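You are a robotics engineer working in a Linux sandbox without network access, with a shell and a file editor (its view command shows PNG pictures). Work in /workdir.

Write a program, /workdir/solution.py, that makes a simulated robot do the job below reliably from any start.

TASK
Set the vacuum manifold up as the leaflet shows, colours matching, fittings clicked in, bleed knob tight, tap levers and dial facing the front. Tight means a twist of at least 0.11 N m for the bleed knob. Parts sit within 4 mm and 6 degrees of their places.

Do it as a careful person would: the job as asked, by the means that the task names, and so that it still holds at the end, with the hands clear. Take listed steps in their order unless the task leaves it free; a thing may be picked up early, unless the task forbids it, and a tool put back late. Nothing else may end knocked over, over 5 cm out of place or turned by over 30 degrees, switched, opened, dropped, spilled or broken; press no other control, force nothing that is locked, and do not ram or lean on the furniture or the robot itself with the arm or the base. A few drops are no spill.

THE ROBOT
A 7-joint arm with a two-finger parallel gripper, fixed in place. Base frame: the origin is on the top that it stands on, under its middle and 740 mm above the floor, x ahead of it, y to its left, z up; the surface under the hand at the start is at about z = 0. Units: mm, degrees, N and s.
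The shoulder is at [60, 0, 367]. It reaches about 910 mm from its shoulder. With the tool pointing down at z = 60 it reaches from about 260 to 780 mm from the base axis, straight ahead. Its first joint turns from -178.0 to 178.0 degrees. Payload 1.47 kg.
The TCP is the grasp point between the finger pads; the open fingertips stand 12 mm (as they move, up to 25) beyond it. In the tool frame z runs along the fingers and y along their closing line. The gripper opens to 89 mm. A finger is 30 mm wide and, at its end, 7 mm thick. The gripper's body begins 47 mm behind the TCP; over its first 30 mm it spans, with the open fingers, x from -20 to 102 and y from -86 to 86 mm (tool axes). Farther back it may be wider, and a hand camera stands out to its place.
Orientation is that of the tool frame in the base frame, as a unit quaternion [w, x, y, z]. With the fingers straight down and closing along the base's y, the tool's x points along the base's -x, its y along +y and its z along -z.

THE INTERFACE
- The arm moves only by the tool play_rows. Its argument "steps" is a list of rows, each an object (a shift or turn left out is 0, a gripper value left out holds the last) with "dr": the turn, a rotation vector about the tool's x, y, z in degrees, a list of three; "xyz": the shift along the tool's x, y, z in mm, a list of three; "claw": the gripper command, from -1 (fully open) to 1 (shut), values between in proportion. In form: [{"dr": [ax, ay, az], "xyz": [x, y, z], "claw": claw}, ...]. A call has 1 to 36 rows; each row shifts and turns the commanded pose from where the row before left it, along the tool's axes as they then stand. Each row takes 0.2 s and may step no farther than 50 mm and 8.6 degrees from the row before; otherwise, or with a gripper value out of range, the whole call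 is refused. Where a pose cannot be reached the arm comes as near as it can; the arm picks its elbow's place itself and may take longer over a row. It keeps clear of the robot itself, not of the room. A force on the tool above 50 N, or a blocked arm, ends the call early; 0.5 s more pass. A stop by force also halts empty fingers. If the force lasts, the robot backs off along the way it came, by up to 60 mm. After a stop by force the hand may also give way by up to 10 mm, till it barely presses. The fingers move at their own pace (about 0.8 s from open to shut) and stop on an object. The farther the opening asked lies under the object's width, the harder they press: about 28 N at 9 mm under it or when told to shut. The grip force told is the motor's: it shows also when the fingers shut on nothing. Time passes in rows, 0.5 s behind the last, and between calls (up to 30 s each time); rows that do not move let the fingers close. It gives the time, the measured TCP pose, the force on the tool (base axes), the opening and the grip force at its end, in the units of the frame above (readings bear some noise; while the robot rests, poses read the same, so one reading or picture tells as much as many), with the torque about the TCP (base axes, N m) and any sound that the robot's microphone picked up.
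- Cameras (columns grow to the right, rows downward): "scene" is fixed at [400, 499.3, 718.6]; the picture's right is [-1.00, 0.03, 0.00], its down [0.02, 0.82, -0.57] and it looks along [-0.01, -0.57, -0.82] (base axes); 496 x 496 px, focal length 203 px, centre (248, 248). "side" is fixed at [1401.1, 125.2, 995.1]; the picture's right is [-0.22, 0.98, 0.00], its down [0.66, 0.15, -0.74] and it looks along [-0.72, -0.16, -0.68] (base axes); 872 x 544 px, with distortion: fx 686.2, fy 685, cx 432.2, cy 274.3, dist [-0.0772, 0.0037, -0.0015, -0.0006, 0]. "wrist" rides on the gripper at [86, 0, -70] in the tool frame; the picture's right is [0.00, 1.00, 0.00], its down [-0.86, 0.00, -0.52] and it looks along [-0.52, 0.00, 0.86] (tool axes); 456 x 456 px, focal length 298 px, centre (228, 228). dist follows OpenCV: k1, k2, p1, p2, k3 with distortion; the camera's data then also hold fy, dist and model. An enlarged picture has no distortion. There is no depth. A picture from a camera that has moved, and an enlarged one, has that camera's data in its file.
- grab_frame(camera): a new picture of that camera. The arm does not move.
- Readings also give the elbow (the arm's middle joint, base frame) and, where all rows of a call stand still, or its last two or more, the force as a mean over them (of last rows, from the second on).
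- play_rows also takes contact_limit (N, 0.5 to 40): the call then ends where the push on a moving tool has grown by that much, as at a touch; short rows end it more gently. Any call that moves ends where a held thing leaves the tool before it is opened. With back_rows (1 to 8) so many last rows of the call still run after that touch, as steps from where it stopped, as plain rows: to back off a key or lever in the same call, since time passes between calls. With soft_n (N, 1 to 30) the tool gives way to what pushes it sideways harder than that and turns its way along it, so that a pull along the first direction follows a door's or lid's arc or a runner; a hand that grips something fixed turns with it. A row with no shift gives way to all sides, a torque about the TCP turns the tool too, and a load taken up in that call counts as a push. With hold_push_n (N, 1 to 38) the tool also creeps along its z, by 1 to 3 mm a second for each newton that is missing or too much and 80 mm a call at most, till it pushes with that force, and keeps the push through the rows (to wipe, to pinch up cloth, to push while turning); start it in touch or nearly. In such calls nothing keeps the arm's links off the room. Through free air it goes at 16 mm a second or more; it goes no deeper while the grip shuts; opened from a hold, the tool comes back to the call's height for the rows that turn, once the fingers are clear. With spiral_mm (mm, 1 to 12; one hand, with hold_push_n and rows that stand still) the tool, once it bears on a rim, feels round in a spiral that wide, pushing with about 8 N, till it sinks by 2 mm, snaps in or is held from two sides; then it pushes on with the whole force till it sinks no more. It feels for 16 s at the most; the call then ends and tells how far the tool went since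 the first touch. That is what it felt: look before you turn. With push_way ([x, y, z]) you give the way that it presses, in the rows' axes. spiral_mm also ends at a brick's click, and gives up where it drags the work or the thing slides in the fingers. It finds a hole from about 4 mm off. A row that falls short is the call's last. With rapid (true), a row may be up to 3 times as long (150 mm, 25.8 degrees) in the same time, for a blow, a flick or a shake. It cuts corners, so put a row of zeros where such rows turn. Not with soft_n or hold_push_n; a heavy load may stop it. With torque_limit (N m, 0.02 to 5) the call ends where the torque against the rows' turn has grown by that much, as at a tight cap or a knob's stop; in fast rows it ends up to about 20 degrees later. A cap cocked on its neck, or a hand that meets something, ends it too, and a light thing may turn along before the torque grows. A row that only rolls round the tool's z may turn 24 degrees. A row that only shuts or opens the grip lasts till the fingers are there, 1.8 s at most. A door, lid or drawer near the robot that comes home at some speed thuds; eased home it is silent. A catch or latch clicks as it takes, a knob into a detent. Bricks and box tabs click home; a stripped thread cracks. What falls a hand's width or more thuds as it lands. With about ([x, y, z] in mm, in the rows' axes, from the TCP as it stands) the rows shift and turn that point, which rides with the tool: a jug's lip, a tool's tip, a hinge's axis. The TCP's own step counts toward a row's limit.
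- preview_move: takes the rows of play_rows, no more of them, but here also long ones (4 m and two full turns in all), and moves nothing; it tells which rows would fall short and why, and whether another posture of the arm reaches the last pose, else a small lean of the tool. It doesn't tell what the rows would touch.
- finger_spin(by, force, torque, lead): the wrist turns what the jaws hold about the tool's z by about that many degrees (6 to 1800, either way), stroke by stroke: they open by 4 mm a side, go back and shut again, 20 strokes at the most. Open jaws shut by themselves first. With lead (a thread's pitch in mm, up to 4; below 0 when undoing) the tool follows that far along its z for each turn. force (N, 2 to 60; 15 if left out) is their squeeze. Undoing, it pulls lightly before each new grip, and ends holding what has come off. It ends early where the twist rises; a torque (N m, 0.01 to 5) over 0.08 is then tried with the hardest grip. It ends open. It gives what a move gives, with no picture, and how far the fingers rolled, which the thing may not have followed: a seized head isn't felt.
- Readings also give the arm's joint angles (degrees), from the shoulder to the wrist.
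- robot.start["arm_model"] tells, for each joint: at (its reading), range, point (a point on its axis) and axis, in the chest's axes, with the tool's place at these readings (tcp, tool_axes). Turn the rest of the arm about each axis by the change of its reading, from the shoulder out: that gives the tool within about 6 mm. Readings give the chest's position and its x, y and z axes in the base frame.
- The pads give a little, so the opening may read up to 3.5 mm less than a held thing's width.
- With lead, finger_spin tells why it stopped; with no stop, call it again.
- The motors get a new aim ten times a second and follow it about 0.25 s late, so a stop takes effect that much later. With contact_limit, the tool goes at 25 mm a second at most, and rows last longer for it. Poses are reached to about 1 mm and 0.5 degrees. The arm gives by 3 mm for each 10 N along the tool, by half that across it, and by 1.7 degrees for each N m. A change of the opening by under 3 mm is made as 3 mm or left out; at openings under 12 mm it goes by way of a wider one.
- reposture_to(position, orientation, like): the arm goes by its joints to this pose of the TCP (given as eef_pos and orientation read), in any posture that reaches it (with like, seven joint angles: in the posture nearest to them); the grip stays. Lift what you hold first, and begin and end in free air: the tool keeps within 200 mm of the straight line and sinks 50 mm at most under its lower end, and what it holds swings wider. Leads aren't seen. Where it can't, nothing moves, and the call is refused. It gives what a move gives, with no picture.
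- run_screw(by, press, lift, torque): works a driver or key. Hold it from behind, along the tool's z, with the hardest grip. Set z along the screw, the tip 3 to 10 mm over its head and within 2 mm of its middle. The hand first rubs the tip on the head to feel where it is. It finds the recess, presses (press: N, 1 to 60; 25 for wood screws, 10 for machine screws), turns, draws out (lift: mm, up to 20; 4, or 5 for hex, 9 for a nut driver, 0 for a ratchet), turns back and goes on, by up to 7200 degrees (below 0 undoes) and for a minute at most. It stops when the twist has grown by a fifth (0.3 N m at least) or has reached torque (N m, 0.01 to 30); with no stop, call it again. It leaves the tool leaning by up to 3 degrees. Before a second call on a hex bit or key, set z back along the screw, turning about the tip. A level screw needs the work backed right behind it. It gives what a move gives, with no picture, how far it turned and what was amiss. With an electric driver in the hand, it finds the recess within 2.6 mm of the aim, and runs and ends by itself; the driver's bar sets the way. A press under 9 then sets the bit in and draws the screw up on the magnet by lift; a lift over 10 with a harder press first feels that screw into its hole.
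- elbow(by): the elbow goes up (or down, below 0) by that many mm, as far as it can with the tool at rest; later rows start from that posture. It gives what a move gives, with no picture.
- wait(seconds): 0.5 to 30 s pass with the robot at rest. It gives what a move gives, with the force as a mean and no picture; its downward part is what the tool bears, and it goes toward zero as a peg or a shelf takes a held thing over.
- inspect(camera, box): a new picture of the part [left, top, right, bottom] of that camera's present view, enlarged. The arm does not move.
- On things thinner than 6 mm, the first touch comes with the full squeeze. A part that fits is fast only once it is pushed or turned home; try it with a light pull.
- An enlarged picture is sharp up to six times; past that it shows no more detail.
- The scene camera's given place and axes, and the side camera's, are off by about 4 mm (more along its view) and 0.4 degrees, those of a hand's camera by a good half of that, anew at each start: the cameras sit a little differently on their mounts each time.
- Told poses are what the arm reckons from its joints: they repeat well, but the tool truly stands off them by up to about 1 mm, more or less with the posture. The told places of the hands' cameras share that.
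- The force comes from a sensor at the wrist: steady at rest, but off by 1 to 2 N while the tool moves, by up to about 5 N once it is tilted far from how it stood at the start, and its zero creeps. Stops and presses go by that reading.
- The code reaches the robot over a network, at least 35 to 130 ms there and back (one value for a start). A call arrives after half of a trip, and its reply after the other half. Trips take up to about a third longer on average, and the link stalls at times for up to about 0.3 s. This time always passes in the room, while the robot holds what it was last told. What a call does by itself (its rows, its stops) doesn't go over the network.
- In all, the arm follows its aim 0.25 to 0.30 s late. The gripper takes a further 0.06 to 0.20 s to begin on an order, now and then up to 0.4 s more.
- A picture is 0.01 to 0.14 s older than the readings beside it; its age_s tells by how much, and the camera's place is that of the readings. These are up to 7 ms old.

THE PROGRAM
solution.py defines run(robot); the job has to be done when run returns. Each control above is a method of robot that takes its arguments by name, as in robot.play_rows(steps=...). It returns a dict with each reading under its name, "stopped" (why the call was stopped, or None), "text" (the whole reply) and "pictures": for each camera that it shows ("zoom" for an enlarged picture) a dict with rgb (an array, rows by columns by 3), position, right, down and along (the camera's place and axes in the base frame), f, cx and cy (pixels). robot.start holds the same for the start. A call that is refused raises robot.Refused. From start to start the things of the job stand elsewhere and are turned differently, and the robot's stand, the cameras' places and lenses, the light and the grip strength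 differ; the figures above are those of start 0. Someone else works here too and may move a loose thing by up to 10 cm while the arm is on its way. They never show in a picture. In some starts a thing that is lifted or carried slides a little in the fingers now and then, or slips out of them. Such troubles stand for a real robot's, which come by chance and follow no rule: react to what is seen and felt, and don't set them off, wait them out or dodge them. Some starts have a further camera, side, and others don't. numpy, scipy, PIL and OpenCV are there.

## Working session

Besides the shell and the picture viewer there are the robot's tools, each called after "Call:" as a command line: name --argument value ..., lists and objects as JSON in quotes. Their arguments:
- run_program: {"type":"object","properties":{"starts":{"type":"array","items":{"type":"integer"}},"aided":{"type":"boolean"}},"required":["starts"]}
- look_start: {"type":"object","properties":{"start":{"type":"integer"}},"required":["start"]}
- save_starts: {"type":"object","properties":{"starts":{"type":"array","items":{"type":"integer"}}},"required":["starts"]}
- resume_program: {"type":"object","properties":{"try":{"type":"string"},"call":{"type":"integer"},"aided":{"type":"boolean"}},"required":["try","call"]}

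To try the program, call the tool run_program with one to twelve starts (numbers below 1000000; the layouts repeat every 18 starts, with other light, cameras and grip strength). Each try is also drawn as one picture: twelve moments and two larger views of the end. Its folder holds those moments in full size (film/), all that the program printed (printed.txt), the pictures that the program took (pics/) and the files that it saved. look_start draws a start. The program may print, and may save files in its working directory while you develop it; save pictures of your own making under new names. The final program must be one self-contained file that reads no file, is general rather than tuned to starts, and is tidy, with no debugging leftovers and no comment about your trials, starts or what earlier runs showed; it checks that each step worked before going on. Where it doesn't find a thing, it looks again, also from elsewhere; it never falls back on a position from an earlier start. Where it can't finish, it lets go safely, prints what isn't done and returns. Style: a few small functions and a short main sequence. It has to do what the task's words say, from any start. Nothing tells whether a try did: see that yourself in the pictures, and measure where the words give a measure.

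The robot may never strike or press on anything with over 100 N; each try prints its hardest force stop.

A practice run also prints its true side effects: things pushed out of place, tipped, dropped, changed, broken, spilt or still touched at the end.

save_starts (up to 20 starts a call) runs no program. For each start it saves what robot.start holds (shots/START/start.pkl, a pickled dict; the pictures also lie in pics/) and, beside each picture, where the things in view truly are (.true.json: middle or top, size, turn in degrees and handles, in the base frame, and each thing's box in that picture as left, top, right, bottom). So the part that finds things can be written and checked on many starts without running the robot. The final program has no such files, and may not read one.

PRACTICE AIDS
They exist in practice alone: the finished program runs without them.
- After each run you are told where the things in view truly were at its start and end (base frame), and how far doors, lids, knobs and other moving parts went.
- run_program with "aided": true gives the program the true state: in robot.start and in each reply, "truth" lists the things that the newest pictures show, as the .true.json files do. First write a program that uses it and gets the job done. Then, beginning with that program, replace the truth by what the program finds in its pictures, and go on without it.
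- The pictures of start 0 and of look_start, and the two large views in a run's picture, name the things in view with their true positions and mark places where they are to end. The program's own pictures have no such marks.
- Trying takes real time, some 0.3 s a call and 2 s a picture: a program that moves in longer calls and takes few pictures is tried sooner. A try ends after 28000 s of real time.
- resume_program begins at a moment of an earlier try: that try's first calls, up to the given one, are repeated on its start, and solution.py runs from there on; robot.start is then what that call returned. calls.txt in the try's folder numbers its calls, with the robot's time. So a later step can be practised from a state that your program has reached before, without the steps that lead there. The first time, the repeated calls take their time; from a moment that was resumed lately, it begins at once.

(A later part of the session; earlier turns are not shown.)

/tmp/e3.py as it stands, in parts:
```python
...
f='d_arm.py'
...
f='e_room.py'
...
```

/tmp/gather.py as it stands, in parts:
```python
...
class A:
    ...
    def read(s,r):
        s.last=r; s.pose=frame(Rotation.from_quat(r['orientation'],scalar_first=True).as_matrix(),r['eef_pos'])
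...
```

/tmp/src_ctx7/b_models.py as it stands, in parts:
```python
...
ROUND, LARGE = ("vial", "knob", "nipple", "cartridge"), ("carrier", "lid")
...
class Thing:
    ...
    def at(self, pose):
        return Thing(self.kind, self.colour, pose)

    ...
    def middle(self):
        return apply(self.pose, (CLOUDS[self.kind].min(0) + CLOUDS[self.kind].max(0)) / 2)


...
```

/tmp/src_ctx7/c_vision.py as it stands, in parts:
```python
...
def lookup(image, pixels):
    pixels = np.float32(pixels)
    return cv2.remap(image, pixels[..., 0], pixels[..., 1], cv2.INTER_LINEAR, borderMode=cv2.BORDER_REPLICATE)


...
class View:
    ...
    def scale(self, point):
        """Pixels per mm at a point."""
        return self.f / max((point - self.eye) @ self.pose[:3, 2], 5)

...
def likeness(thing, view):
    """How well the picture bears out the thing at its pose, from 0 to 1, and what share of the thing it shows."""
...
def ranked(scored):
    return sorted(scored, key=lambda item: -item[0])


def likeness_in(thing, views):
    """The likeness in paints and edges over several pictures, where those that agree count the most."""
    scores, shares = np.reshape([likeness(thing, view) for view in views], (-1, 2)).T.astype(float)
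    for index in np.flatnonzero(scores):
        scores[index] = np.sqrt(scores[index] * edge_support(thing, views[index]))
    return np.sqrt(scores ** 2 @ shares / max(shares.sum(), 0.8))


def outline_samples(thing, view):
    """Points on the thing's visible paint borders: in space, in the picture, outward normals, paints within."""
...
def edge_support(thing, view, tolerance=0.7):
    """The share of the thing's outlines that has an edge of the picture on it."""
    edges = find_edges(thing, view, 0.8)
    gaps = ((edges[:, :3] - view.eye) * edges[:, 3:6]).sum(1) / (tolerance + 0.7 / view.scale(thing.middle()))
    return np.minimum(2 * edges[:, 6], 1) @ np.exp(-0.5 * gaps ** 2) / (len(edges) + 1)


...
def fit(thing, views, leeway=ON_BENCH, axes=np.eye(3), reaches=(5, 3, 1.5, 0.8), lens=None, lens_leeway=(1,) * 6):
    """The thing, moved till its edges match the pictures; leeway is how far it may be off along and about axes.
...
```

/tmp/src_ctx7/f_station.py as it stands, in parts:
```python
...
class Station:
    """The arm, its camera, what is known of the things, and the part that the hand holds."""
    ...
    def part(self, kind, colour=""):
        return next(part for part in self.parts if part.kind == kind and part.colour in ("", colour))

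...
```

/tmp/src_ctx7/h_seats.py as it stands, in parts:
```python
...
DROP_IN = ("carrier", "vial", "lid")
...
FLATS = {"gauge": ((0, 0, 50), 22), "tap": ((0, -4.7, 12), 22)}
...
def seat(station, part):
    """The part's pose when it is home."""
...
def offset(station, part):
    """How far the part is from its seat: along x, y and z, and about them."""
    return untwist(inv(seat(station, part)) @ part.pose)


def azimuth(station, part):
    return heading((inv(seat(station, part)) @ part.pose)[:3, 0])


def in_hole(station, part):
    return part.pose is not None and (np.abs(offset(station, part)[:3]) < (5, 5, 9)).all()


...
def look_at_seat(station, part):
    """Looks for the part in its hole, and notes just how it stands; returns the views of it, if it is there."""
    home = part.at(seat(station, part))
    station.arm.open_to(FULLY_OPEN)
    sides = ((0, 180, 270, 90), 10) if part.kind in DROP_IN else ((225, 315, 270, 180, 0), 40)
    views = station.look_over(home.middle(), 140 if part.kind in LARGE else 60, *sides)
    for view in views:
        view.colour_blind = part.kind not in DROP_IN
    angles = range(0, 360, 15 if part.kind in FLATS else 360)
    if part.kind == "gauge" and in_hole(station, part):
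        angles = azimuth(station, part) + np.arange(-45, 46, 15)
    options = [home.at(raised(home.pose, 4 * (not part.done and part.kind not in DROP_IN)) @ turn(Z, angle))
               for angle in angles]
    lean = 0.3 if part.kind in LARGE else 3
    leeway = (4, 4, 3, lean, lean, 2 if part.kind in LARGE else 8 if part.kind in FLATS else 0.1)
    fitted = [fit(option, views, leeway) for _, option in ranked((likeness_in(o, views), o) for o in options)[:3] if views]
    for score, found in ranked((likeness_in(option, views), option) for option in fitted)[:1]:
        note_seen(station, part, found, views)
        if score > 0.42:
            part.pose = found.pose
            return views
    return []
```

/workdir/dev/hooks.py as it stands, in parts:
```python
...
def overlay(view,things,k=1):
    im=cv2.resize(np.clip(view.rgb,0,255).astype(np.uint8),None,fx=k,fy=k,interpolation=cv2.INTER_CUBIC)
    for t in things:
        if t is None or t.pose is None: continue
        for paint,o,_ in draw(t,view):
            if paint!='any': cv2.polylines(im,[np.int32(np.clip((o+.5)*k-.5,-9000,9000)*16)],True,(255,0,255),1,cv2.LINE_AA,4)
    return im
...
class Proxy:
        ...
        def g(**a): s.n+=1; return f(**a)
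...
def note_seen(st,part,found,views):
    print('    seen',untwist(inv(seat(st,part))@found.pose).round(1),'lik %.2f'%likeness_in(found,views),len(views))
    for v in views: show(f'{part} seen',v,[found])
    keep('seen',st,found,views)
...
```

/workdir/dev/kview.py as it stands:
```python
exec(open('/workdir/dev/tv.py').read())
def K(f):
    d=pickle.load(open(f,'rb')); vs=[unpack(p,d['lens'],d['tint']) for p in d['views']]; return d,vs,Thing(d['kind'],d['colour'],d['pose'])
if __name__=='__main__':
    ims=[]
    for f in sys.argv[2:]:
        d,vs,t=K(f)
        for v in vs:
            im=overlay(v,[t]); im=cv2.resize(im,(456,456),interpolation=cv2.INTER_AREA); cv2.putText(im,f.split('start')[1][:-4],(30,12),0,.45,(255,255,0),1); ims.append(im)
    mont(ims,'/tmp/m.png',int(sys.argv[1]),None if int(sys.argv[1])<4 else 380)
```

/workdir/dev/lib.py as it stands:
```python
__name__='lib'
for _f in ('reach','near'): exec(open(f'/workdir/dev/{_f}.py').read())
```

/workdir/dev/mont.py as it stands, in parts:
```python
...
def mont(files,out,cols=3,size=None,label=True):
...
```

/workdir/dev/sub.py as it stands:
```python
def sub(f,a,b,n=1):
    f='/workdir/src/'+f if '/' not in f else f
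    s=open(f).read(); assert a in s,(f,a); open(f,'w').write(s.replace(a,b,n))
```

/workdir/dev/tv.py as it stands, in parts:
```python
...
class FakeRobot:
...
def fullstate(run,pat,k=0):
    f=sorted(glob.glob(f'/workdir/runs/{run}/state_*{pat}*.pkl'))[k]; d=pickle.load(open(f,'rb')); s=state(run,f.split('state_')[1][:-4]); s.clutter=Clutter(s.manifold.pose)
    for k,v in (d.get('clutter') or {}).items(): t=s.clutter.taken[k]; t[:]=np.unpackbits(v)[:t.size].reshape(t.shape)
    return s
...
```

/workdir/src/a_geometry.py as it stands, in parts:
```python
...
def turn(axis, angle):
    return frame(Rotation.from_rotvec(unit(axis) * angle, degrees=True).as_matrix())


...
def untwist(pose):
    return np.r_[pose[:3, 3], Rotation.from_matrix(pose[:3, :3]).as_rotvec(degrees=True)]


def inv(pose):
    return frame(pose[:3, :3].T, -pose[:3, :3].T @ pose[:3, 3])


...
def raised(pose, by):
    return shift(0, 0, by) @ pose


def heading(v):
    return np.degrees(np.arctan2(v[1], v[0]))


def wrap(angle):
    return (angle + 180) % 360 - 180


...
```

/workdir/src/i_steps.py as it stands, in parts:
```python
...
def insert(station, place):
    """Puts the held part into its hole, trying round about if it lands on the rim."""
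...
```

```bash
cd /workdir; awk '/^knob/{p=0} /^gauge/{p=1} /^red tap/{p=0} p' runs/040_start1/printed.txt | grep -v '^      \.' | cut -c1-160 | head -70; echo ======; grep -v '^      \.' runs/040_start14/printed.txt | head -60 | cut -c1-160
```

```text
gauge #606 DETOUR slants 8 8 w 40 54  lik 0.87 at [ -29. -202.   11.]
    hover lik 0.81 shown 1.00
    held 0.66 SLID [-0.6  0.6  0.3] 0.80
  host manifold [-0.6 -0.4  0.6] lik 0.58 2
gauge #648 direct slants 52 38 w 40 54  lik 0.79 at [ 403. -285.   10.]
    hover lik 0.76 shown 1.00
    held 0.50 SLID [-2.4  0.3 -2.1] 0.79
    held 0.77 
    down [-0.   0.4 10.8] F [0.4 0.5 0.8] w 39.6 row 4: touch
    down [-0.5  0.8 10.5] F [0.4 0.  0.6] w 39.6 row 4: touch
    held 0.72 
    down [ 1.8  0.3 10.2] F [0.2 0.4 0.7] w 39.6 row 4: touch
    down [ 0.8  2.3 10.2] F [-0.1  0.2  0.7] w 39.6 row 4: touch
    down [-1.8  1.5  0.9] F [0.8 0.7 1.3] w 39.6 row 6: touch
    seen [ -0.6   0.4   3.1   0.9  -0.3 150.4] lik 0.60 2
Trying again: the fingers did not shut on the gauge as they should.
  (setback at #708)
    seen [  0.2   0.8   3.3  -1.1  -1.  132. ] lik 0.61 2
Trying again: the fingers did not shut on the gauge as they should.
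  (setback at #729)
    seen [ -0.1   0.2   2.8   0.7  -0.1 147. ] lik 0.59 2
Trying again: the fingers did not shut on the gauge as they should.
  (setback at #749)
    seen [  1.   -0.4   0.7  -1.6   2.2 178.4] lik 0.61 2
Trying again: the fingers did not shut on the gauge as they should.
  (setback at #770)
    seen [   0.9   -0.3    0.8    1.4   -0.3 -173.1] lik 0.60 2
Trying again: the fingers did not shut on the gauge as they should.
  (setback at #794)
    seen [  0.4   0.5   2.2  -1.6   0.2 140.4] lik 0.61 2
Trying again: the fingers did not shut on the gauge as they should.
  (setback at #812)
    seen [   1.4   -2.     0.3    3.7   -3.7 -166.3] lik 0.63 2
    turned [-0.1  1.3  0. ] F [1.3 3.1 0.1] w 21.8 row 3: the torque grew by the amount asked
FAILED gauge
  host lid [-0.1  0.1 -0.7] lik 0.97 2
======
stock missing ['yellow vial'] lens [-1.55 -0.92 -3.53  0.01 -0.06 -0.18]
  host manifold [ 0.1 -0.2  0. ] lik 0.86 2
carrier #87 direct slants 15 15 w 16 30  lik 0.84 at [-310. -135.   38.]
    hover lik 0.88 shown 0.99
    held 0.83 
    down [ 0.4  0.5 -0.3] F [ 0.2  0.1 -0.1] w 14.0 row 11: touch
    seen [ 0.7  0.1 -1.1 -0.  -0.   0.1] lik 0.89 2
  host carrier [-0.3  0.3  0.1] lik 0.88 2
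red vial #131 direct slants 8 8 w 18.6 32.6  lik 0.80 at [266. 234.  30.]
    hover lik 0.94 shown 1.00
    held 0.80 
    down [-0.2 -1.1 23.2] F [0.  0.1 0.4] w 18.4 row 4: touch
    down [ 1.6 -0.1 -0.6] F [ 0.  -1.4  0.6] w 18.4 row 10: touch
  host carrier [ 1.3 -1.2 -0.2] lik 0.84 2
    seen [0. 0. 0. 0. 0. 0.] lik 0.00 2
Trying again: the yellow vial is nowhere to be seen.
  (setback at #228)
  host carrier [ 0.  -0.2 -0. ] lik 0.84 2
    seen [0. 0. 0. 0. 0. 0.] lik 0.00 2
Trying again: the yellow vial is nowhere to be seen.
  (setback at #303)
  host carrier [-0.3  0.   0. ] lik 0.83 2
    seen [0. 0. 0. 0. 0. 0.] lik 0.00 2
Trying again: the yellow vial is nowhere to be seen.
  (setback at #377)
  host carrier [0.2 0.1 0. ] lik 0.83 2
    seen [0. 0. 0. 0. 0. 0.] lik 0.00 2
Trying again: the yellow vial is nowhere to be seen.
  (setback at #452)
  host carrier [-0.1  0.1  0. ] lik 0.85 2
    seen [0. 0. 0. 0. 0. 0.] lik 0.00 2
Trying again: the yellow vial is nowhere to be seen.
  (setback at #527)
  host carrier [ 0.  -0.2  0. ] lik 0.86 2
    seen [0. 0. 0. 0. 0. 0.] lik 0.00 2
Trying again: the yellow vial is nowhere to be seen.
  (setback at #601)
  host carrier [0. 0. 0.] lik 0.85 2
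    seen [0. 0. 0. 0. 0. 0.] lik 0.00 2
Trying again: the yellow vial is nowhere to be seen.
  (setback at #677)
  host carrier [-0.   0.1 -0. ] lik 0.83 2
    seen [0. 0. 0. 0. 0. 0.] lik 0.00 2
Trying again: the yellow vial is nowhere to be seen.
  (setback at #752)
  host carrier [-0.  -0.1  0. ] lik 0.86 2
    seen [0. 0. 0. 0. 0. 0.] lik 0.00 2
Trying again: the yellow vial is nowhere to be seen.
  (setback at #827)
FAILED yellow vial
  host carrier [ 0.1 -0.1  0. ] lik 0.88 2
green vial #845 direct slants 8 8 w 18.6 32.6  lik 0.83 at [107.  93.  30.]
    hover lik 0.94 shown 1.00
    held 0.70 
    down [ 0.5 -0.8 23.5] F [-0.1  0.8  1.1] w 18.4 row 5: touch
    down [ 0.3 -1.6 -0.8] F [-0.4 -0.2  0.5] w 18.4 row 10: touch
  host carrier [-0.  -1.6 -0.1] lik 0.83 2
blue vial #884 direct slants 0 0 w 18.6 32.6  lik 0.85 at [-137. -139.   30.]
    hover lik 0.98 shown 1.00
    held 0.70 
```

```bash
cd /workdir; for s in 1 2 5 8 9 11 13 14; do echo "== $s"; grep -E -B2 "Trying again" runs/040_start$s/printed.txt | grep -v -E '^--|setback' | cut -c1-130 | uniq | head -$([ $s = 14 -o $s = 1 ] && echo 0 || echo 18); done
```

```text
== 1
== 2
nipple #497 direct slants 52 38 w 9 23  lik 0.89 at [   1. -200.    8.]
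    hover lik 0.92 shown 1.00
Trying again: the hand was held up (stopped in row 3: the held thing left the tool; the commanded pose is now the measured one).
== 5
red cartridge #1095 DETOUR slants 0 0 w 17.4 31.4  lik 0.91 at [  87. -245.    9.]
    hover lik 0.93 shown 1.00
Trying again: the arm was held up (the held thing left the tool; the commanded pose is now the measured one).
yellow cartridge #1232 DETOUR slants 0 0 w 17.4 31.4  lik 0.91 at [ 41. 105.   9.]
    hover lik 0.90 shown 1.00
Trying again: the hand was held up (stopped in row 4: the force on the tool changed by as much as was asked; the commanded pose no
== 8
green tap #935 DETOUR slants 8 8 w 14.6 28.6  lik 0.77 at [279. -75.  11.]
    hover lik 0.70 shown 1.00
Trying again: the hand was held up (stopped in row 9: the force on the tool changed by as much as was asked; the commanded pose no
== 9
== 11
nipple #499 DETOUR slants 0 0 w 16 30  lik 0.91 at [  43. -201.    8.]
    hover lik 0.92 shown 1.00
Trying again: the arm was held up (the held thing left the tool; the commanded pose is now the measured one).
== 13
  host manifold [-0.1 -0.2 -0. ] lik 0.93 2
carrier #97 direct slants 8 8 w 16 30  lik 0.78 at [-297.  -35.   38.]
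Trying again: there is no clear way to go.
  host manifold [ 0.1 -0.  -0. ] lik 0.93 2
carrier #115 direct slants 8 8 w 16 30  lik 0.78 at [-297.  -35.   38.]
Trying again: there is no clear way to go.
  host manifold [-0.1  0.2 -0. ] lik 0.93 2
carrier #133 direct slants 15 15 w 16 30  lik 0.78 at [-297.  -35.   38.]
Trying again: there is no clear way to go.
  host manifold [ 0.1 -0.   0. ] lik 0.92 2
carrier #151 direct slants 15 15 w 16 30  lik 0.78 at [-297.  -35.   38.]
Trying again: there is no clear way to go.
green cartridge #1368 direct slants 38 52 w 17.4 31.4  lik 0.91 at [ 297. -225.    9.]
    hover lik 0.74 shown 1.00
Trying again: the fingers did not shut on the green cartridge as they should.
== 14
```

```bash
cd /workdir; ls runs/040_start1 | grep -E "^k.*(gauge|manifold)"; rm -f /tmp/m.png; OMP_NUM_THREADS=1 python3 dev/kview.py 4 runs/040_start1/k06[34]*host* $(ls runs/040_start1/k0*seen_gauge* | head -5)
```

```text
k0072_stock_manifold.pkl
k0079_host_manifold.pkl
k0277_host_manifold.pkl
k0321_host_manifold.pkl
k0488_host_manifold.pkl
k0597_host_manifold.pkl
k0613_hover_gauge.pkl
k0623_held_gauge.pkl
k0638_host_manifold.pkl
k0652_hover_gauge.pkl
k0662_held_gauge.pkl
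k0665_held_gauge.pkl
k0679_held_gauge.pkl
k0702_seen_gauge.pkl
k0723_seen_gauge.pkl
k0743_seen_gauge.pkl
k0764_seen_gauge.pkl
k0785_seen_gauge.pkl
k0806_seen_gauge.pkl
k0827_seen_gauge.pkl
```

View /tmp/m.png

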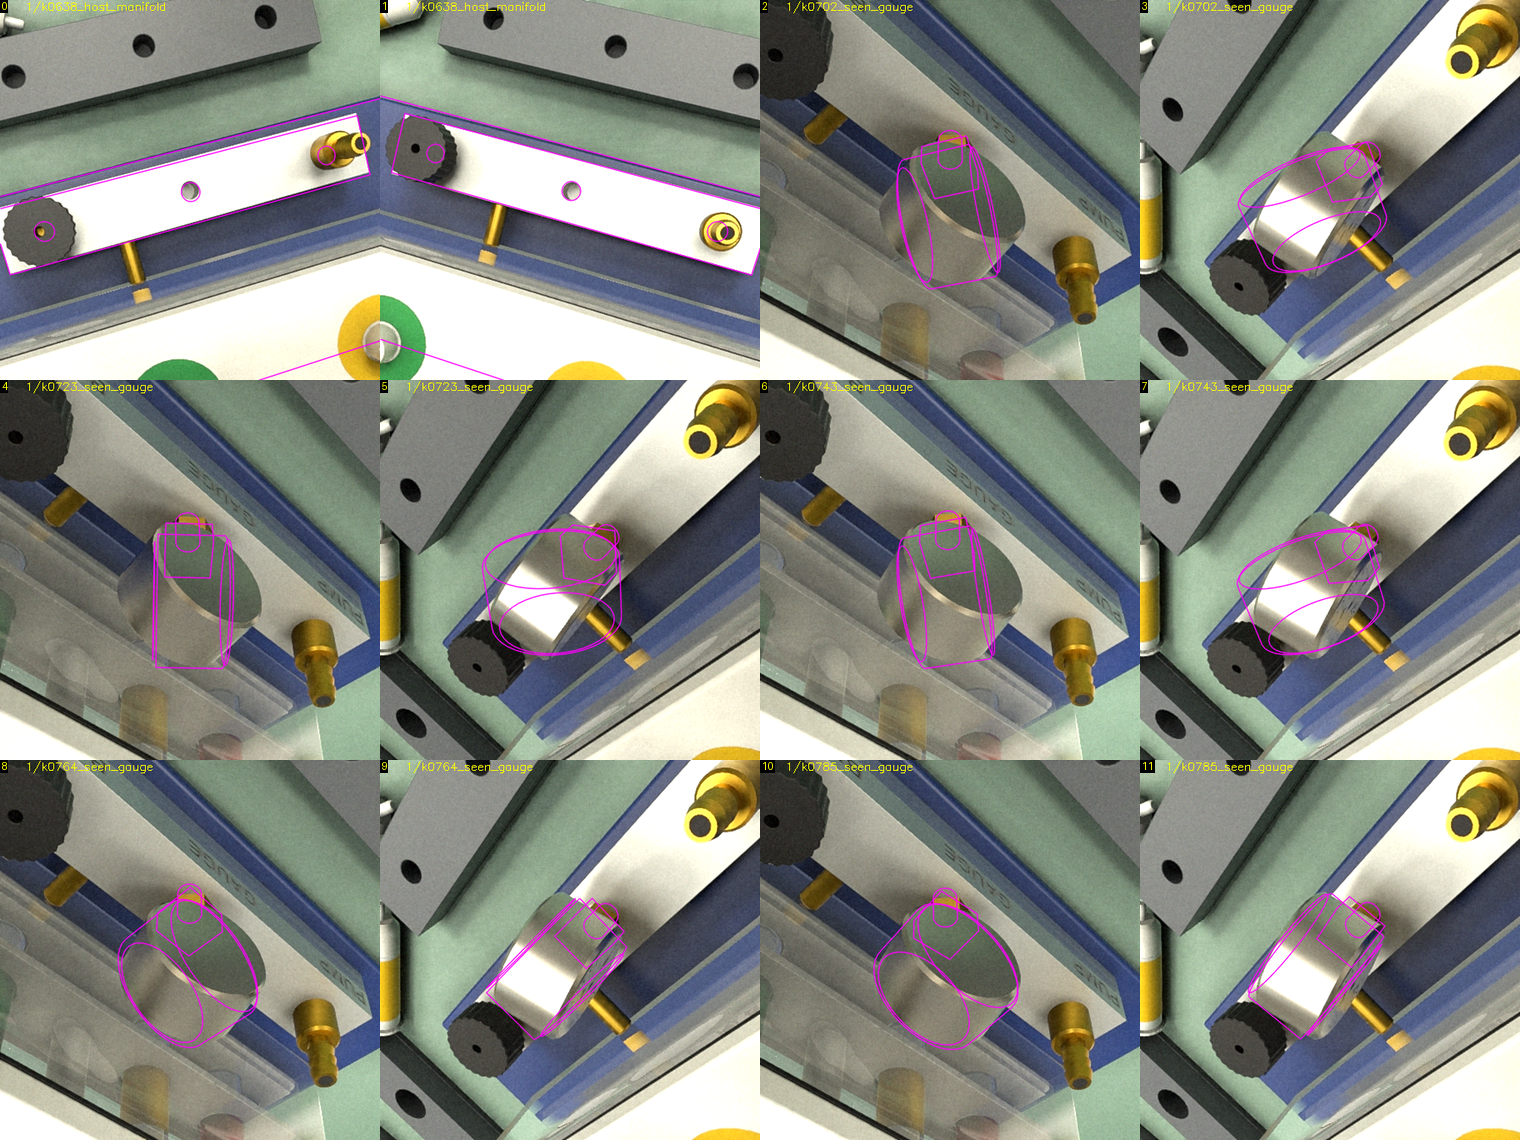

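```bash
cd /workdir; for r in runs/038_start{0,3,4,6,7,12,16,17} runs/040_start{2,5,8,9,11,13,14}; do echo "== $r"; awk '/^gauge.*direct/{p=1} /^red tap/{p=0} p' $r/printed.txt | grep -E 'down|seen|turned|pushed|Trying' | cut -c1-100 | sed 's/F \[[^]]*\]//; s/row [0-9]*: touch//; s/  */ /g' | tr '\n' '|' | cut -c1-420; echo; done; OMP_NUM_THREADS=1 python3 - <<'E'
exec(open('/workdir/dev/lib.py').read())
s=fullstate('040_start1','gauge_over'); g=s.part('gauge'); print(offset(s,g))
E
```

```text
== runs/038_start0
 down [0.2 0. 1. ] w 40.0 | seen [ -3.3 2.4 1.2 7.7 -2.6 149.1] lik 0.76 2| turned [ 0.2 -1.1 -0.1] w 22.0 | seen [ 2.4 1.4 1.9 1.7 -4.3 49.5] lik 0.75 2| turned [-0.3 0.3 0.1] w 22.0 | seen [ 1.4 -1.1 2. -0.7 -1.9 0. ] lik 0.75 2| pushed to 0.9 lean [ 0. -0. 0.] SNAP| seen [ 0.2 -0.9 0.5 -0.7 0.5 0.2] lik 0.77 2|

== runs/038_start3
 down [0.7 0.2 2.3] w 39.9 | seen [ 0.8 1. 1. 1.6 1. -135.2] lik 0.67 2| turned [0.1 0.6 0. ] w 21.9 | seen [ -3.1 1.1 2.1 1.1 4.9 -35.3] lik 0.82 2| turned [0.5 0.5 0. ] w 21.9 | seen [-0.8 -0.8 1.4 -0.7 1.5 -0.4] lik 0.77 2| pushed to 0.5 lean [0. 0. 0.] SNAP| seen [-0.8 -0.9 0.3 -0.5 1.3 -0.3] lik 0.77 2|

== runs/038_start4
 down [ 1. -0.3 10.6] w 39.6 | down [-0.4 1.5 1.4] w 39.6 | seen [ 3.1 1. 1.7 6.4 1.8 -165.6] lik 0.64 2| turned [-0.5 0. 0.2] w 22.1 | seen [ -1.8 3.8 0.9 2.8 5.1 -65.6] lik 0.73 2| turned [ 0.5 1. -0.2] w 22.1 | seen [ 0.4 -0.6 1.2 -0.6 -0.2 0.1] lik 0.78 2| pushed to 0.0 lean [-0. 0. 0.] SNAP| seen [-1.6 -0.5 0.2 -0.5 2.8 0.1] lik 0.77 2|

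== runs/038_start6
 down [-0.1 0. 1.2] w 40.1 | seen [ 0.7 1.6 1.3 3. 1.9 -134.8] lik 0.72 2| turned [ 0.2 -0.1 -0. ] w 22.1 | seen [ -3.3 1.3 1.9 1. 5.1 -34.7] lik 0.83 2| turned [ 0.2 -0. 0.1] w 22.1 | seen [-0.2 -0.7 1.2 -0.6 0.8 -0. ] lik 0.79 2| pushed to 0.4 lean [ 0. -0. 0.] SNAP| seen [-1.4 -0.8 0.3 -0.5 2.2 0.1] lik 0.78 2|

== runs/038_start7
 down [0.6 0.3 1.9] w 40.0 stops so far: 1, the hardest at 50 N | | seen [ 0.6 1.4 0.9 1.7 1.4 -134.7] lik 0.68 2| turned [-0.2 0.4 -0.5] w 22.0 stops so far: 1, the hardest at 50 N| seen [ -3.1 2.1 2.4 2. 4.6 -35.3] lik 0.83 2| turned [ 0.9 -0.7 -0.1] w 22.0 stops so far: 1, the hardest at 50 N| seen [ 0.8 -0.2 1.3 -0.4 -1.5 0.6] lik 0.77 2| pushed to 0.4 lean [-0. 0. 0.] SNAP| seen [ 1.8 -0.4 0.4 -0.5 -2.7 0.8] lik

== runs/038_start12
 down [-0.2 0.4 1.6] w 39.4 | seen [ 0.8 0.6 1. 2.7 0.8 -134.1] lik 0.69 2| turned [ 0.1 0.4 -0.3] w 22.1 | seen [ -3.4 0.7 2.2 0.6 4. -33.8] lik 0.82 2| turned [-0.1 -0.1 -0.1] w 22.1 | seen [-1.9 -0.1 1.6 0.6 2.3 -1. ] lik 0.80 2| pushed to 1.4 lean [ 0. -0. 0.] SNAP| seen [-1.9 -0.2 0.1 0.4 2.1 -1. ] lik 0.78 2|

== runs/038_start16
 down [ 0.3 -0. 1.6] w 40.0 | seen [ 1.9 2.6 1.7 5.3 2.9 -135.2] lik 0.69 2| turned [-0.1 0.1 0.6] w 22.0 | seen [ -3.3 1.6 1.8 1.2 5.4 -35.2] lik 0.82 2| turned [ 0.3 0.1 -0. ] w 22.0 | seen [-1.1 -0.6 1.5 -0.5 1.9 0.1] lik 0.78 2| pushed to 0.8 lean [0. 0. 0.] SNAP| seen [-1.3 -0.7 0.3 -0.5 2. 0.1] lik 0.78 2|

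== runs/038_start17
 down [ 0. -0.6 11.2] w 40.0 | down [-0.4 2. 1.7] w 40.0 | seen [ 3. 1.6 1.6 7. 1.7 -163.3] lik 0.73 2| turned [-0.1 0.4 0.2] w 22.0 | seen [ -2.1 3.2 1.4 2.6 5. -63. ] lik 0.81 2| turned [0.2 1.1 0.8] w 22.0 | seen [ 0.8 -0.7 1.7 -0.5 -1.4 -0.3] lik 0.80 2| pushed to 0.7 lean [-0. 0. 0.] SNAP| seen [ 1. -0.6 -0. -0.7 -2.1 -0.1] lik 0.79 2|

== runs/040_start2
 down [0.1 0.2 1.2] w 39.7 | seen [ 1.6 1.8 1.5 3.8 2. -134.5] lik 0.71 2| turned [-0.4 -0.5 -0.1] w 22.0 | seen [ -2.5 1. 2.1 0.7 3.6 -34.2] lik 0.83 2| turned [-0.1 0. -0.4] w 22.0 | seen [ 0.3 -0.6 1.4 -0.7 -0.9 -0.3] lik 0.80 2| pushed to 1.0 lean [-0. 0. 0.] SNAP| seen [ 1.3 -0.9 0.6 -0.6 -1.8 -0.1] lik 0.80 2|

== runs/040_start5
 down [0.1 0.4 1.4] w 39.6 | seen [ 0.8 0.7 1.3 1.4 1.2 -134.8] lik 0.69 2| turned [0.1 0.5 1.1] w 21.8 | seen [ -3.4 1.3 1.8 1.3 5.4 -35.4] lik 0.83 2| turned [ 0.7 0. -0.1] w 21.8 | seen [ 1.1 -0.7 1. -0.7 -1.4 0.2] lik 0.79 2| pushed to 0.6 lean [-0. 0. 0.] SNAP| seen [ 1.1 -0.9 0.2 -0.7 -1.4 0.1] lik 0.79 2|

== runs/040_start8
 down [-0.5 0.3 0.9] w 40.0 | seen [ -3. 1.6 1.4 5.9 -2.1 149.8] lik 0.72 2| turned [-0.1 -0.6 -0.1] w 22.1 | seen [ 3.4 2.7 1.8 2.1 -5.6 50. ] lik 0.71 2| turned [-0.7 -0. 0. ] w 22.1 | seen [-0.7 -1. 1.3 -0.6 1.1 0.4] lik 0.79 2| pushed to -0.0 lean [-0. -0. 0.] SNAP| seen [ 1.6 -0.7 0.2 -0.5 -2.6 0.3] lik 0.78 2|

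== runs/040_start9
 down [1.1 0.8 2.2] w 40.0 | seen [ 2.6 3.1 3.2 4.6 3.8 -134.7] lik 0.68 2| turned [ 0.8 -0.4 0. ] w 22.0 | seen [ -0.1 1.8 2.1 1.9 2.7 -34.3] lik 0.76 2| turned [0.8 0.2 1.2] w 22.0 | seen [ 3.3 1.9 2.4 2.7 -3.2 1.6] lik 0.71 2| pushed to 0.7 lean [-0. -0. 0.] SNAP| seen [ 3.9 1.6 1.2 2.4 -4.1 1.5] lik 0.71 2|

== runs/040_start11
 down [ 1.2 0.4 10.8] w 40.0 | down [-0.4 -0.4 1. ] w 40.0 | seen [ 1.6 1.7 1. 5.1 2.6 -134.7] lik 0.71 2| turned [-0.1 0.1 0.2] w 22.0 | seen [ -2.1 1. 1.9 0.9 2. -34.4] lik 0.81 2| turned [-0.5 0.2 -0. ] w 22.0 | seen [-2.5 0.6 1.1 1.2 2.6 -1.1] lik 0.78 2| pushed to 0.7 lean [ 0. -0. 0.] SNAP| seen [-1. -1. -0.1 -0.6 0.7 -0.2] lik 0.79 2|

== runs/040_start13
 down [ 0.5 -0.5 11.3] w 39.6 | down [-0.4 -0.1 11.1] w 39.6 | down [ 1.4 -1. 11. ] w 39.6 | down [0.3 2. 2.1] w 39.6 | seen [ 0.2 0.9 0.9 1.7 1. -135.6] lik 0.67 2| turned [-0.6 -0. -0.1] w 22.0 | seen [ -3. 1.3 1.7 1.1 4.5 -35.5] lik 0.83 2| turned [0.5 0.6 0.1] w 22.0 | seen [ 0.8 -0.5 1. -0.6 -1.3 -0.2] lik 0.79 2| pushed to 0.4 lean [-0. 0. 0.] SNAP| seen [ 0.9 -0.7 -0.1 -0.7 -1.5 -0.2] lik 0.78 2|

== runs/040_start14
 down [ 0.8 0.1 10.6] w 39.6 | down [0. 0.4 1.4] w 39.6 | seen [ -0.1 0.8 1.1 0.5 -1. 135.1] lik 0.65 2| turned [-0.2 -0.5 -0.1] w 22.0 | seen [ 1.2 0.9 0.9 0.5 -2.3 34.5] lik 0.80 2| turned [-0.5 -0.1 0. ] w 22.0 | seen [ 1. -0.7 0.9 -0.8 -2.1 0.2] lik 0.78 2| pushed to 0.6 lean [-0. -0. 0.] SNAP| seen [ 0.6 -0.8 -0.3 -0.8 -1.4 0.3] lik 0.79 2|

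[   0.32    0.43   87.15   -0.     -0.26 -165.09]
```

```bash
cd /workdir; cat > /tmp/t.py <<'E'
exec(open('/workdir/dev/lib.py').read())
def strength(thing,view):
    tot=[];sc=view.scale(thing.middle()); steps=np.arange(-6,6.1,.5)
    for spots,pixels,normals,paint in outline_samples(thing,view):
        line=pixels[:,None]+steps[:,None]*normals[:,None]; c=26*np.sqrt(lookup(view.rgb,line))
        tot.append(np.linalg.norm(gaussian_filter1d(c,1.6,axis=1,order=1),axis=2)[:,8:17].max(1))
    return np.sqrt(np.concatenate(tot)).mean()
for run in ['040_start1','038_start4','040_start14','040_start13','038_start0','038_start17']:
    s=fullstate(run,'gauge_over'); g=s.part('gauge'); az=azimuth(s,g); home=seat(s,g)
    d,vs,t=K(sorted(glob.glob(f'/workdir/runs/{run}/k*seen_gauge*'))[0])
    for v in vs: v.colour_blind=True
    out=[]
    for da in range(-60,61,15):
        o=g.at(raised(home,4)@turn(Z,az+da)); f=fit(o,vs,(4,4,3,3,3,8))
        out.append('%d>%d %.2f/%.2f'%(da,wrap(heading((inv(home)@f.pose)[:3,0])-az),likeness_in(o,vs),likeness_in(f,vs))+' e%.2f p%.2f s%.2f'%(np.mean([edge_support(f,v) for v in vs]),np.mean([likeness(f,v)[0] for v in vs]),np.mean([strength(f,v) for v in vs])))
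    print(run,round(az)); print('   '+'\n   '.join(out) if run=='040_start1' else '   '+' | '.join(o.split()[0]+' '+o.split()[1]+' '+o.split()[-1] for o in out))
E
OMP_NUM_THREADS=1 python3 /tmp/t.py
```

```text
040_start1 -165
   -60>-58 0.56/0.60 e0.70 p0.53 s2.54
   -45>-44 0.59/0.59 e0.69 p0.51 s2.44
   -30>-26 0.56/0.57 e0.71 p0.46 s2.78
   -15>-3 0.56/0.60 e0.84 p0.42 s3.95
   0>0 0.54/0.60 e0.83 p0.44 s3.99
   15>2 0.55/0.60 e0.79 p0.45 s3.95
   30>30 0.55/0.54 e0.69 p0.42 s2.65
   45>48 0.56/0.57 e0.67 p0.49 s2.65
   60>61 0.56/0.58 e0.74 p0.45 s2.92
038_start4 -165
   -60>-56 0.50/0.52 s2.07 | -45>-47 0.46/0.47 s1.90 | -30>-27 0.44/0.45 s2.01 | -15>-1 0.45/0.61 s3.30 | 0>0 0.48/0.62 s3.30 | 15>0 0.45/0.64 s3.33 | 30>27 0.44/0.50 s1.95 | 45>46 0.45/0.48 s2.08 | 60>59 0.47/0.52 s2.34
040_start14 135
   -60>-62 0.54/0.59 s2.36 | -45>-44 0.53/0.55 s2.08 | -30>-28 0.54/0.55 s2.14 | -15>0 0.53/0.67 s3.56 | 0>0 0.59/0.66 s3.53 | 15>2 0.55/0.64 s3.49 | 30>26 0.56/0.57 s2.27 | 45>42 0.56/0.57 s2.18 | 60>58 0.57/0.59 s2.34
040_start13 -135
   -60>-58 0.54/0.55 s2.32 | -45>-43 0.54/0.52 s2.08 | -30>-25 0.53/0.52 s2.26 | -15>0 0.50/0.67 s3.73 | 0>0 0.61/0.67 s3.74 | 15>0 0.50/0.68 s3.76 | 30>25 0.50/0.52 s2.21 | 45>47 0.49/0.49 s2.07 | 60>60 0.50/0.55 s2.30
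038_start0 150
   -60>-60 0.48/0.50 s2.20 | -45>-42 0.47/0.49 s1.93 | -30>-25 0.49/0.51 s2.05 | -15>0 0.53/0.75 s3.65 | 0>0 0.62/0.71 s3.59 | 15>0 0.49/0.71 s3.60 | 30>22 0.49/0.52 s2.10 | 45>46 0.47/0.50 s1.91 | 60>58 0.51/0.53 s1.92
038_start17 -165
   -60>-56 0.57/0.59 s2.41 | -45>-48 0.57/0.58 s2.40 | -30>-27 0.53/0.53 s2.28 | -15>1 0.54/0.68 s4.23 | 0>1 0.58/0.68 s4.23 | 15>1 0.56/0.73 s4.33 | 30>31 0.52/0.54 s2.39 | 45>44 0.52/0.54 s2.36 | 60>59 0.54/0.56 s2.73
```

```bash
cd /workdir; cat > /tmp/t.py <<'E'
exec(open('/workdir/dev/lib.py').read())
for run in sys.argv[1:]:
    s=fullstate(run,'gauge_over'); g=s.part('gauge'); home=seat(s,g); out=[]
    for f in sorted(glob.glob(f'/workdir/runs/{run}/k*seen_gauge*'))[:3]:
        d,vs,t=K(f); az=heading((inv(home)@t.pose)[:3,0]) if run!='040_start1' else -165
        for v in vs: v.colour_blind=True
        R=[]
        for a in range(0,360,20):
            o=fit(g.at(raised(home,3)@turn(Z,a+7)),vs,(4,4,3,3,3,8)); R.append((wrap(heading((inv(home)@o.pose)[:3,0])-az),likeness_in(o,vs),np.mean([edge_support(o,v) for v in vs]),np.mean([edge_support(o,v,.2) for v in vs])))
        R=np.array(R); good=np.abs(R[:,0])<6; flip=np.abs(R[:,0])>170
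        r=lambda m:'%.2f/%.2f'%(m[good].max()/m[~good&~flip].max(),m[good].max()/m[flip].max()) if good.any() and flip.any() else 'nofit'
        out.append('%d: %s %s %s'%(az,r(R[:,1]),r(R[:,1]*R[:,2]),r(R[:,1]*R[:,3])))
    print(run,' | '.join(out),flush=True)
E
(OMP_NUM_THREADS=1 python3 /tmp/t.py 040_start{1,14,13,9,8} > /tmp/o1 & OMP_NUM_THREADS=1 python3 /tmp/t.py 038_start{4,0,17,3,12} > /tmp/o2; wait); cat /tmp/o1 /tmp/o2
```

```text
040_start1 -165: 1.00/1.34 1.19/1.40 1.27/1.46 | -165: 0.97/1.24 1.22/1.34 1.49/1.45 | -165: 1.02/1.21 1.04/1.35 1.07/1.37
040_start14 135: 1.15/1.16 1.53/1.27 1.81/1.46 | 34: 1.19/1.06 1.65/1.12 1.99/1.23 | 0: 1.26/1.01 1.74/1.08 2.24/1.20
040_start13 -135: 1.28/1.16 1.88/1.20 2.46/1.38 | -35: 1.22/1.04 1.66/1.10 2.19/1.15 | 0: 1.37/1.00 2.09/1.06 2.81/1.15
040_start9 -134: 1.13/1.10 1.38/1.22 1.67/1.42 | -34: 1.09/1.00 1.45/1.01 1.76/1.07 | 1: 1.20/1.02 1.55/1.03 1.67/1.15
040_start8 149: 1.33/1.56 2.52/1.71 3.40/2.03 | 50: 1.15/0.95 1.75/0.99 2.37/1.05 | 0: 1.46/1.00 2.50/1.05 3.55/1.18
038_start4 -165: 1.17/1.37 1.94/1.43 2.51/1.59 | -65: 1.23/1.11 1.95/1.10 2.53/1.05 | 0: 1.37/0.99 2.17/1.04 2.82/1.15
038_start0 149: 1.23/1.27 1.98/1.38 2.75/1.51 | 49: 1.18/0.99 1.74/1.03 2.38/1.06 | 0: 1.36/0.99 2.33/1.03 3.15/1.14
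038_start17 -163: 1.16/1.30 1.75/1.33 2.54/1.46 | -63: 1.20/1.04 1.77/1.07 2.34/1.16 | 0: 1.28/1.01 1.93/1.08 2.51/1.24
038_start3 -135: 1.43/1.13 2.91/1.33 3.93/1.46 | -35: 1.42/1.03 2.62/1.09 3.49/1.20 | 0: 1.45/0.99 2.46/1.04 3.28/1.15
038_start12 -134: 1.16/1.11 1.64/1.17 2.10/1.31 | -33: 1.12/1.00 1.37/1.03 1.75/1.11 | 0: 1.43/1.00 1.97/1.05 2.46/1.15
```

```bash
cd /workdir; grep -n "host manifold" runs/040_start1/printed.txt; cat > /tmp/t.py <<'E'
exec(open('/workdir/dev/lib.py').read())
ims=[]
for f in ('k0488','k0597','k0638'):
    d,vs,t=K(glob.glob(f'/workdir/runs/040_start1/{f}*')[0]); found=fit(t,vs,(3,3,.05,.02,.02,1),reaches=(8,5,3,1.5,.8)); print(untwist(inv(t.pose)@found.pose).round(2),likeness_in(t,vs),likeness_in(found,vs),found.pose[:3,3].round(1),heading(found.pose[:3,0]))
    for v in vs: ims.append(overlay(v,[found]))
mont(ims,'/tmp/m.png',3,520)
E
rm /tmp/m.png; OMP_NUM_THREADS=1 python3 /tmp/t.py
```

```text
2:  host manifold [-0.9 -0.4  0.1] lik 0.91 2
32:  host manifold [ 0.2  0.6 -0.4] lik 0.72 2
39:  host manifold [-0.2 -0.3  0.3] lik 0.77 2
47:  host manifold [-0.2  0.5  0.2] lik 0.76 2
72:  host manifold [ 0.8 -0.3 -0.6] lik 0.60 2
76:  host manifold [-0.6 -0.4  0.6] lik 0.58 2
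[-0.13  0.5  -0.01  0.   -0.    0.2 ] 0.7231659921998056 0.7576323720968442 [447.9  23.4   0. ] -44.5817273767067
[ 0.66 -0.4  -0.01  0.    0.   -0.61] 0.5656261498136479 0.6019207235549929 [448.1  22.7  -0. ] -45.160709109373265
[-0.59 -0.46 -0.01  0.    0.    0.59] 0.5681767253363147 0.5843100575805986 [447.4  22.8  -0. ] -44.57042993602147
```

View /tmp/m.png

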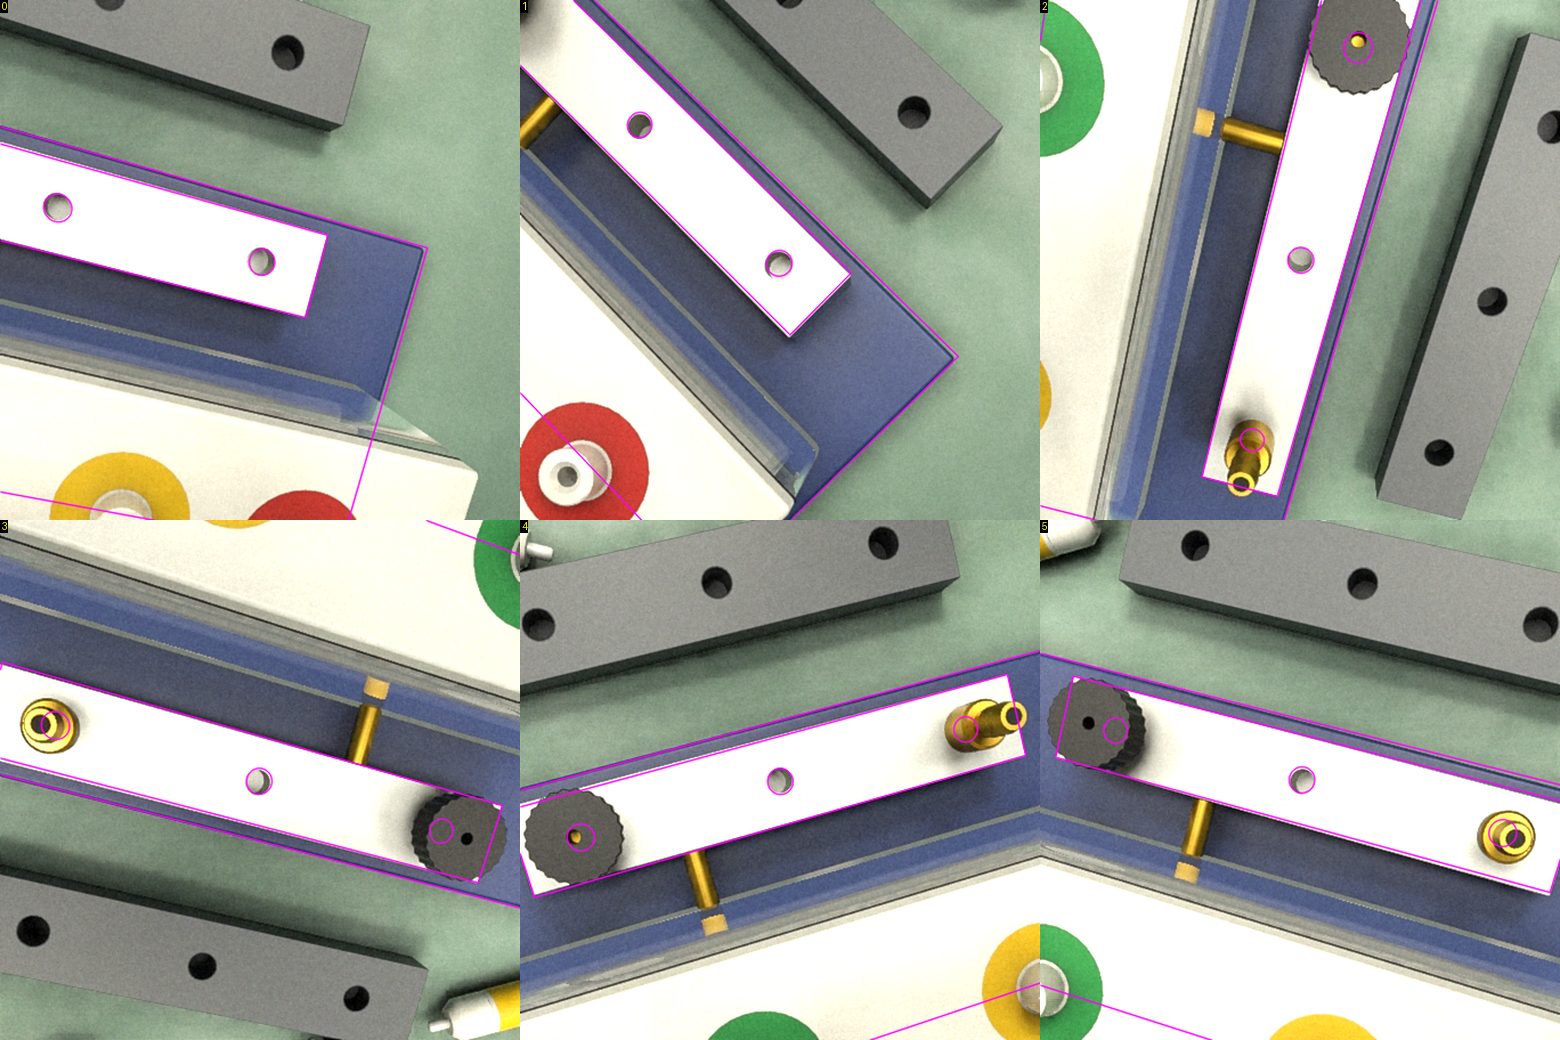

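```bash
cd /workdir; cat > /tmp/e.py <<'E'
import sys,re; sys.path.insert(0,'/workdir/dev')
from sub import sub
H='/workdir/src/h_seats.py'
s=open(H).read(); a=s.index('    angles = range(0, 360, 15 if part.kind in FLATS else 360)')
s=s[:a]+'''    angles = range(0, 360, 20 if part.kind in FLATS else 360)
    if part.kind == "gauge" and in_hole(station, part):
        angles = azimuth(station, part) + np.arange(-40, 41, 20)
    lifted = raised(home.pose, 3 * (not part.done and part.kind not in DROP_IN))
    lean = 0.3 if part.kind in LARGE else 3
    leeway = (4, 4, 3, lean, lean, 2 if part.kind in LARGE else 8 if part.kind in FLATS else 0.1)
    fitted = [fit(part.at(lifted @ turn(Z, angle)), views, leeway) for angle in angles if views]
    for _, found in ranked((likeness_in(o, views) * sum(edge_support(o, v, 0.2) for v in views), o) for o in fitted)[:1]:
        note_seen(station, part, found, views)
        if likeness_in(found, views) > 0.42:
            part.pose = found.pose
            return views
    return []
'''
open(H,'w').write(s)
E
python3 /tmp/e.py; cat > /tmp/t.py <<'E'
exec(open('/workdir/dev/lib.py').read())
for run in sys.argv[1:]:
    out=[]
    for f in sorted(glob.glob(f'/workdir/runs/{run}/k*seen*tap*'))[:7]:
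        d,vs,t=K(f); s=Station(FakeRobot(0))
        for th,p in zip(s.things,d['poses']): th.pose=p
        s.part('lid').done=True; home=seat(s,t); az=heading((inv(home)@t.pose)[:3,0])
        for v in vs: v.colour_blind=True
        R=[]; t0=time.time()
        for a in range(0,360,20):
            o=fit(t.at(raised(home,3)@turn(Z,a+9)),vs,(4,4,3,3,3,8)); R.append((wrap(heading((inv(home)@o.pose)[:3,0])-az),likeness_in(o,vs)*np.sum([edge_support(o,v,.2) for v in vs])))
        R=np.array(R); good=np.abs(R[:,0])<6
        out.append('%d: %.1f %.2f'%(az,R[R[:,1].argmax(),0],R[good,1].max()/R[~good,1].max() if good.any() else 0))
    print(run,' | '.join(out),'%.1fs'%(time.time()-t0),flush=True)
E
(OMP_NUM_THREADS=1 python3 /tmp/t.py 040_start{1,14,13,11} > /tmp/o1 & OMP_NUM_THREADS=1 python3 /tmp/t.py 040_start{2,8} 038_start{4,17} > /tmp/o2; wait); cat /tmp/o1 /tmp/o2
```

```text
040_start1 0: -0.0 1.30 | 0: -0.2 1.34 | 1: -0.1 1.31 | 1: 0.0 1.40 | 0: -0.1 1.35 | 0: -0.0 1.25 | 0: 0.2 1.43 1.2s
040_start14 0: -0.0 1.26 | 0: 0.0 1.33 | 0: -0.0 1.29 | 0: 0.0 1.43 | 0: -0.1 1.35 | 0: -0.1 1.31 | 0: -0.2 1.46 1.2s
040_start13 0: -0.2 1.19 | 0: -0.0 1.37 | 0: -0.1 1.28 | 0: 0.0 1.56 | 0: -0.1 1.34 | 0: 0.1 1.42 | 8: -0.1 1.40 1.5s
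040_start11 0: 0.1 1.38 | 0: -0.1 1.61 | 10: -0.5 1.32 | 0: -0.0 1.43 | 0: 0.0 1.61 | 0: -0.0 1.50 | 0: 0.1 1.46 2.5s
040_start2 0: -0.2 1.32 | 0: -0.0 1.40 | 0: -0.1 1.34 | 0: -0.1 1.45 | 1: 0.1 1.36 | 1: -0.0 1.43 | 9: 0.0 1.53 1.5s
040_start8 0: 0.1 1.48 | 0: -0.0 1.53 | 0: 0.0 1.46 | 0: 0.1 1.52 | 8: -0.0 1.53 | 0: -0.0 1.53 | 0: -0.1 1.50 1.1s
038_start4 -1: 0.0 1.33 | -1: 0.1 1.39 | 0: -0.1 1.41 | 0: -0.1 1.49 | 0: -0.1 1.37 | 0: 0.0 1.45 | 0: -0.0 1.45 1.5s
038_start17  1.5s
```

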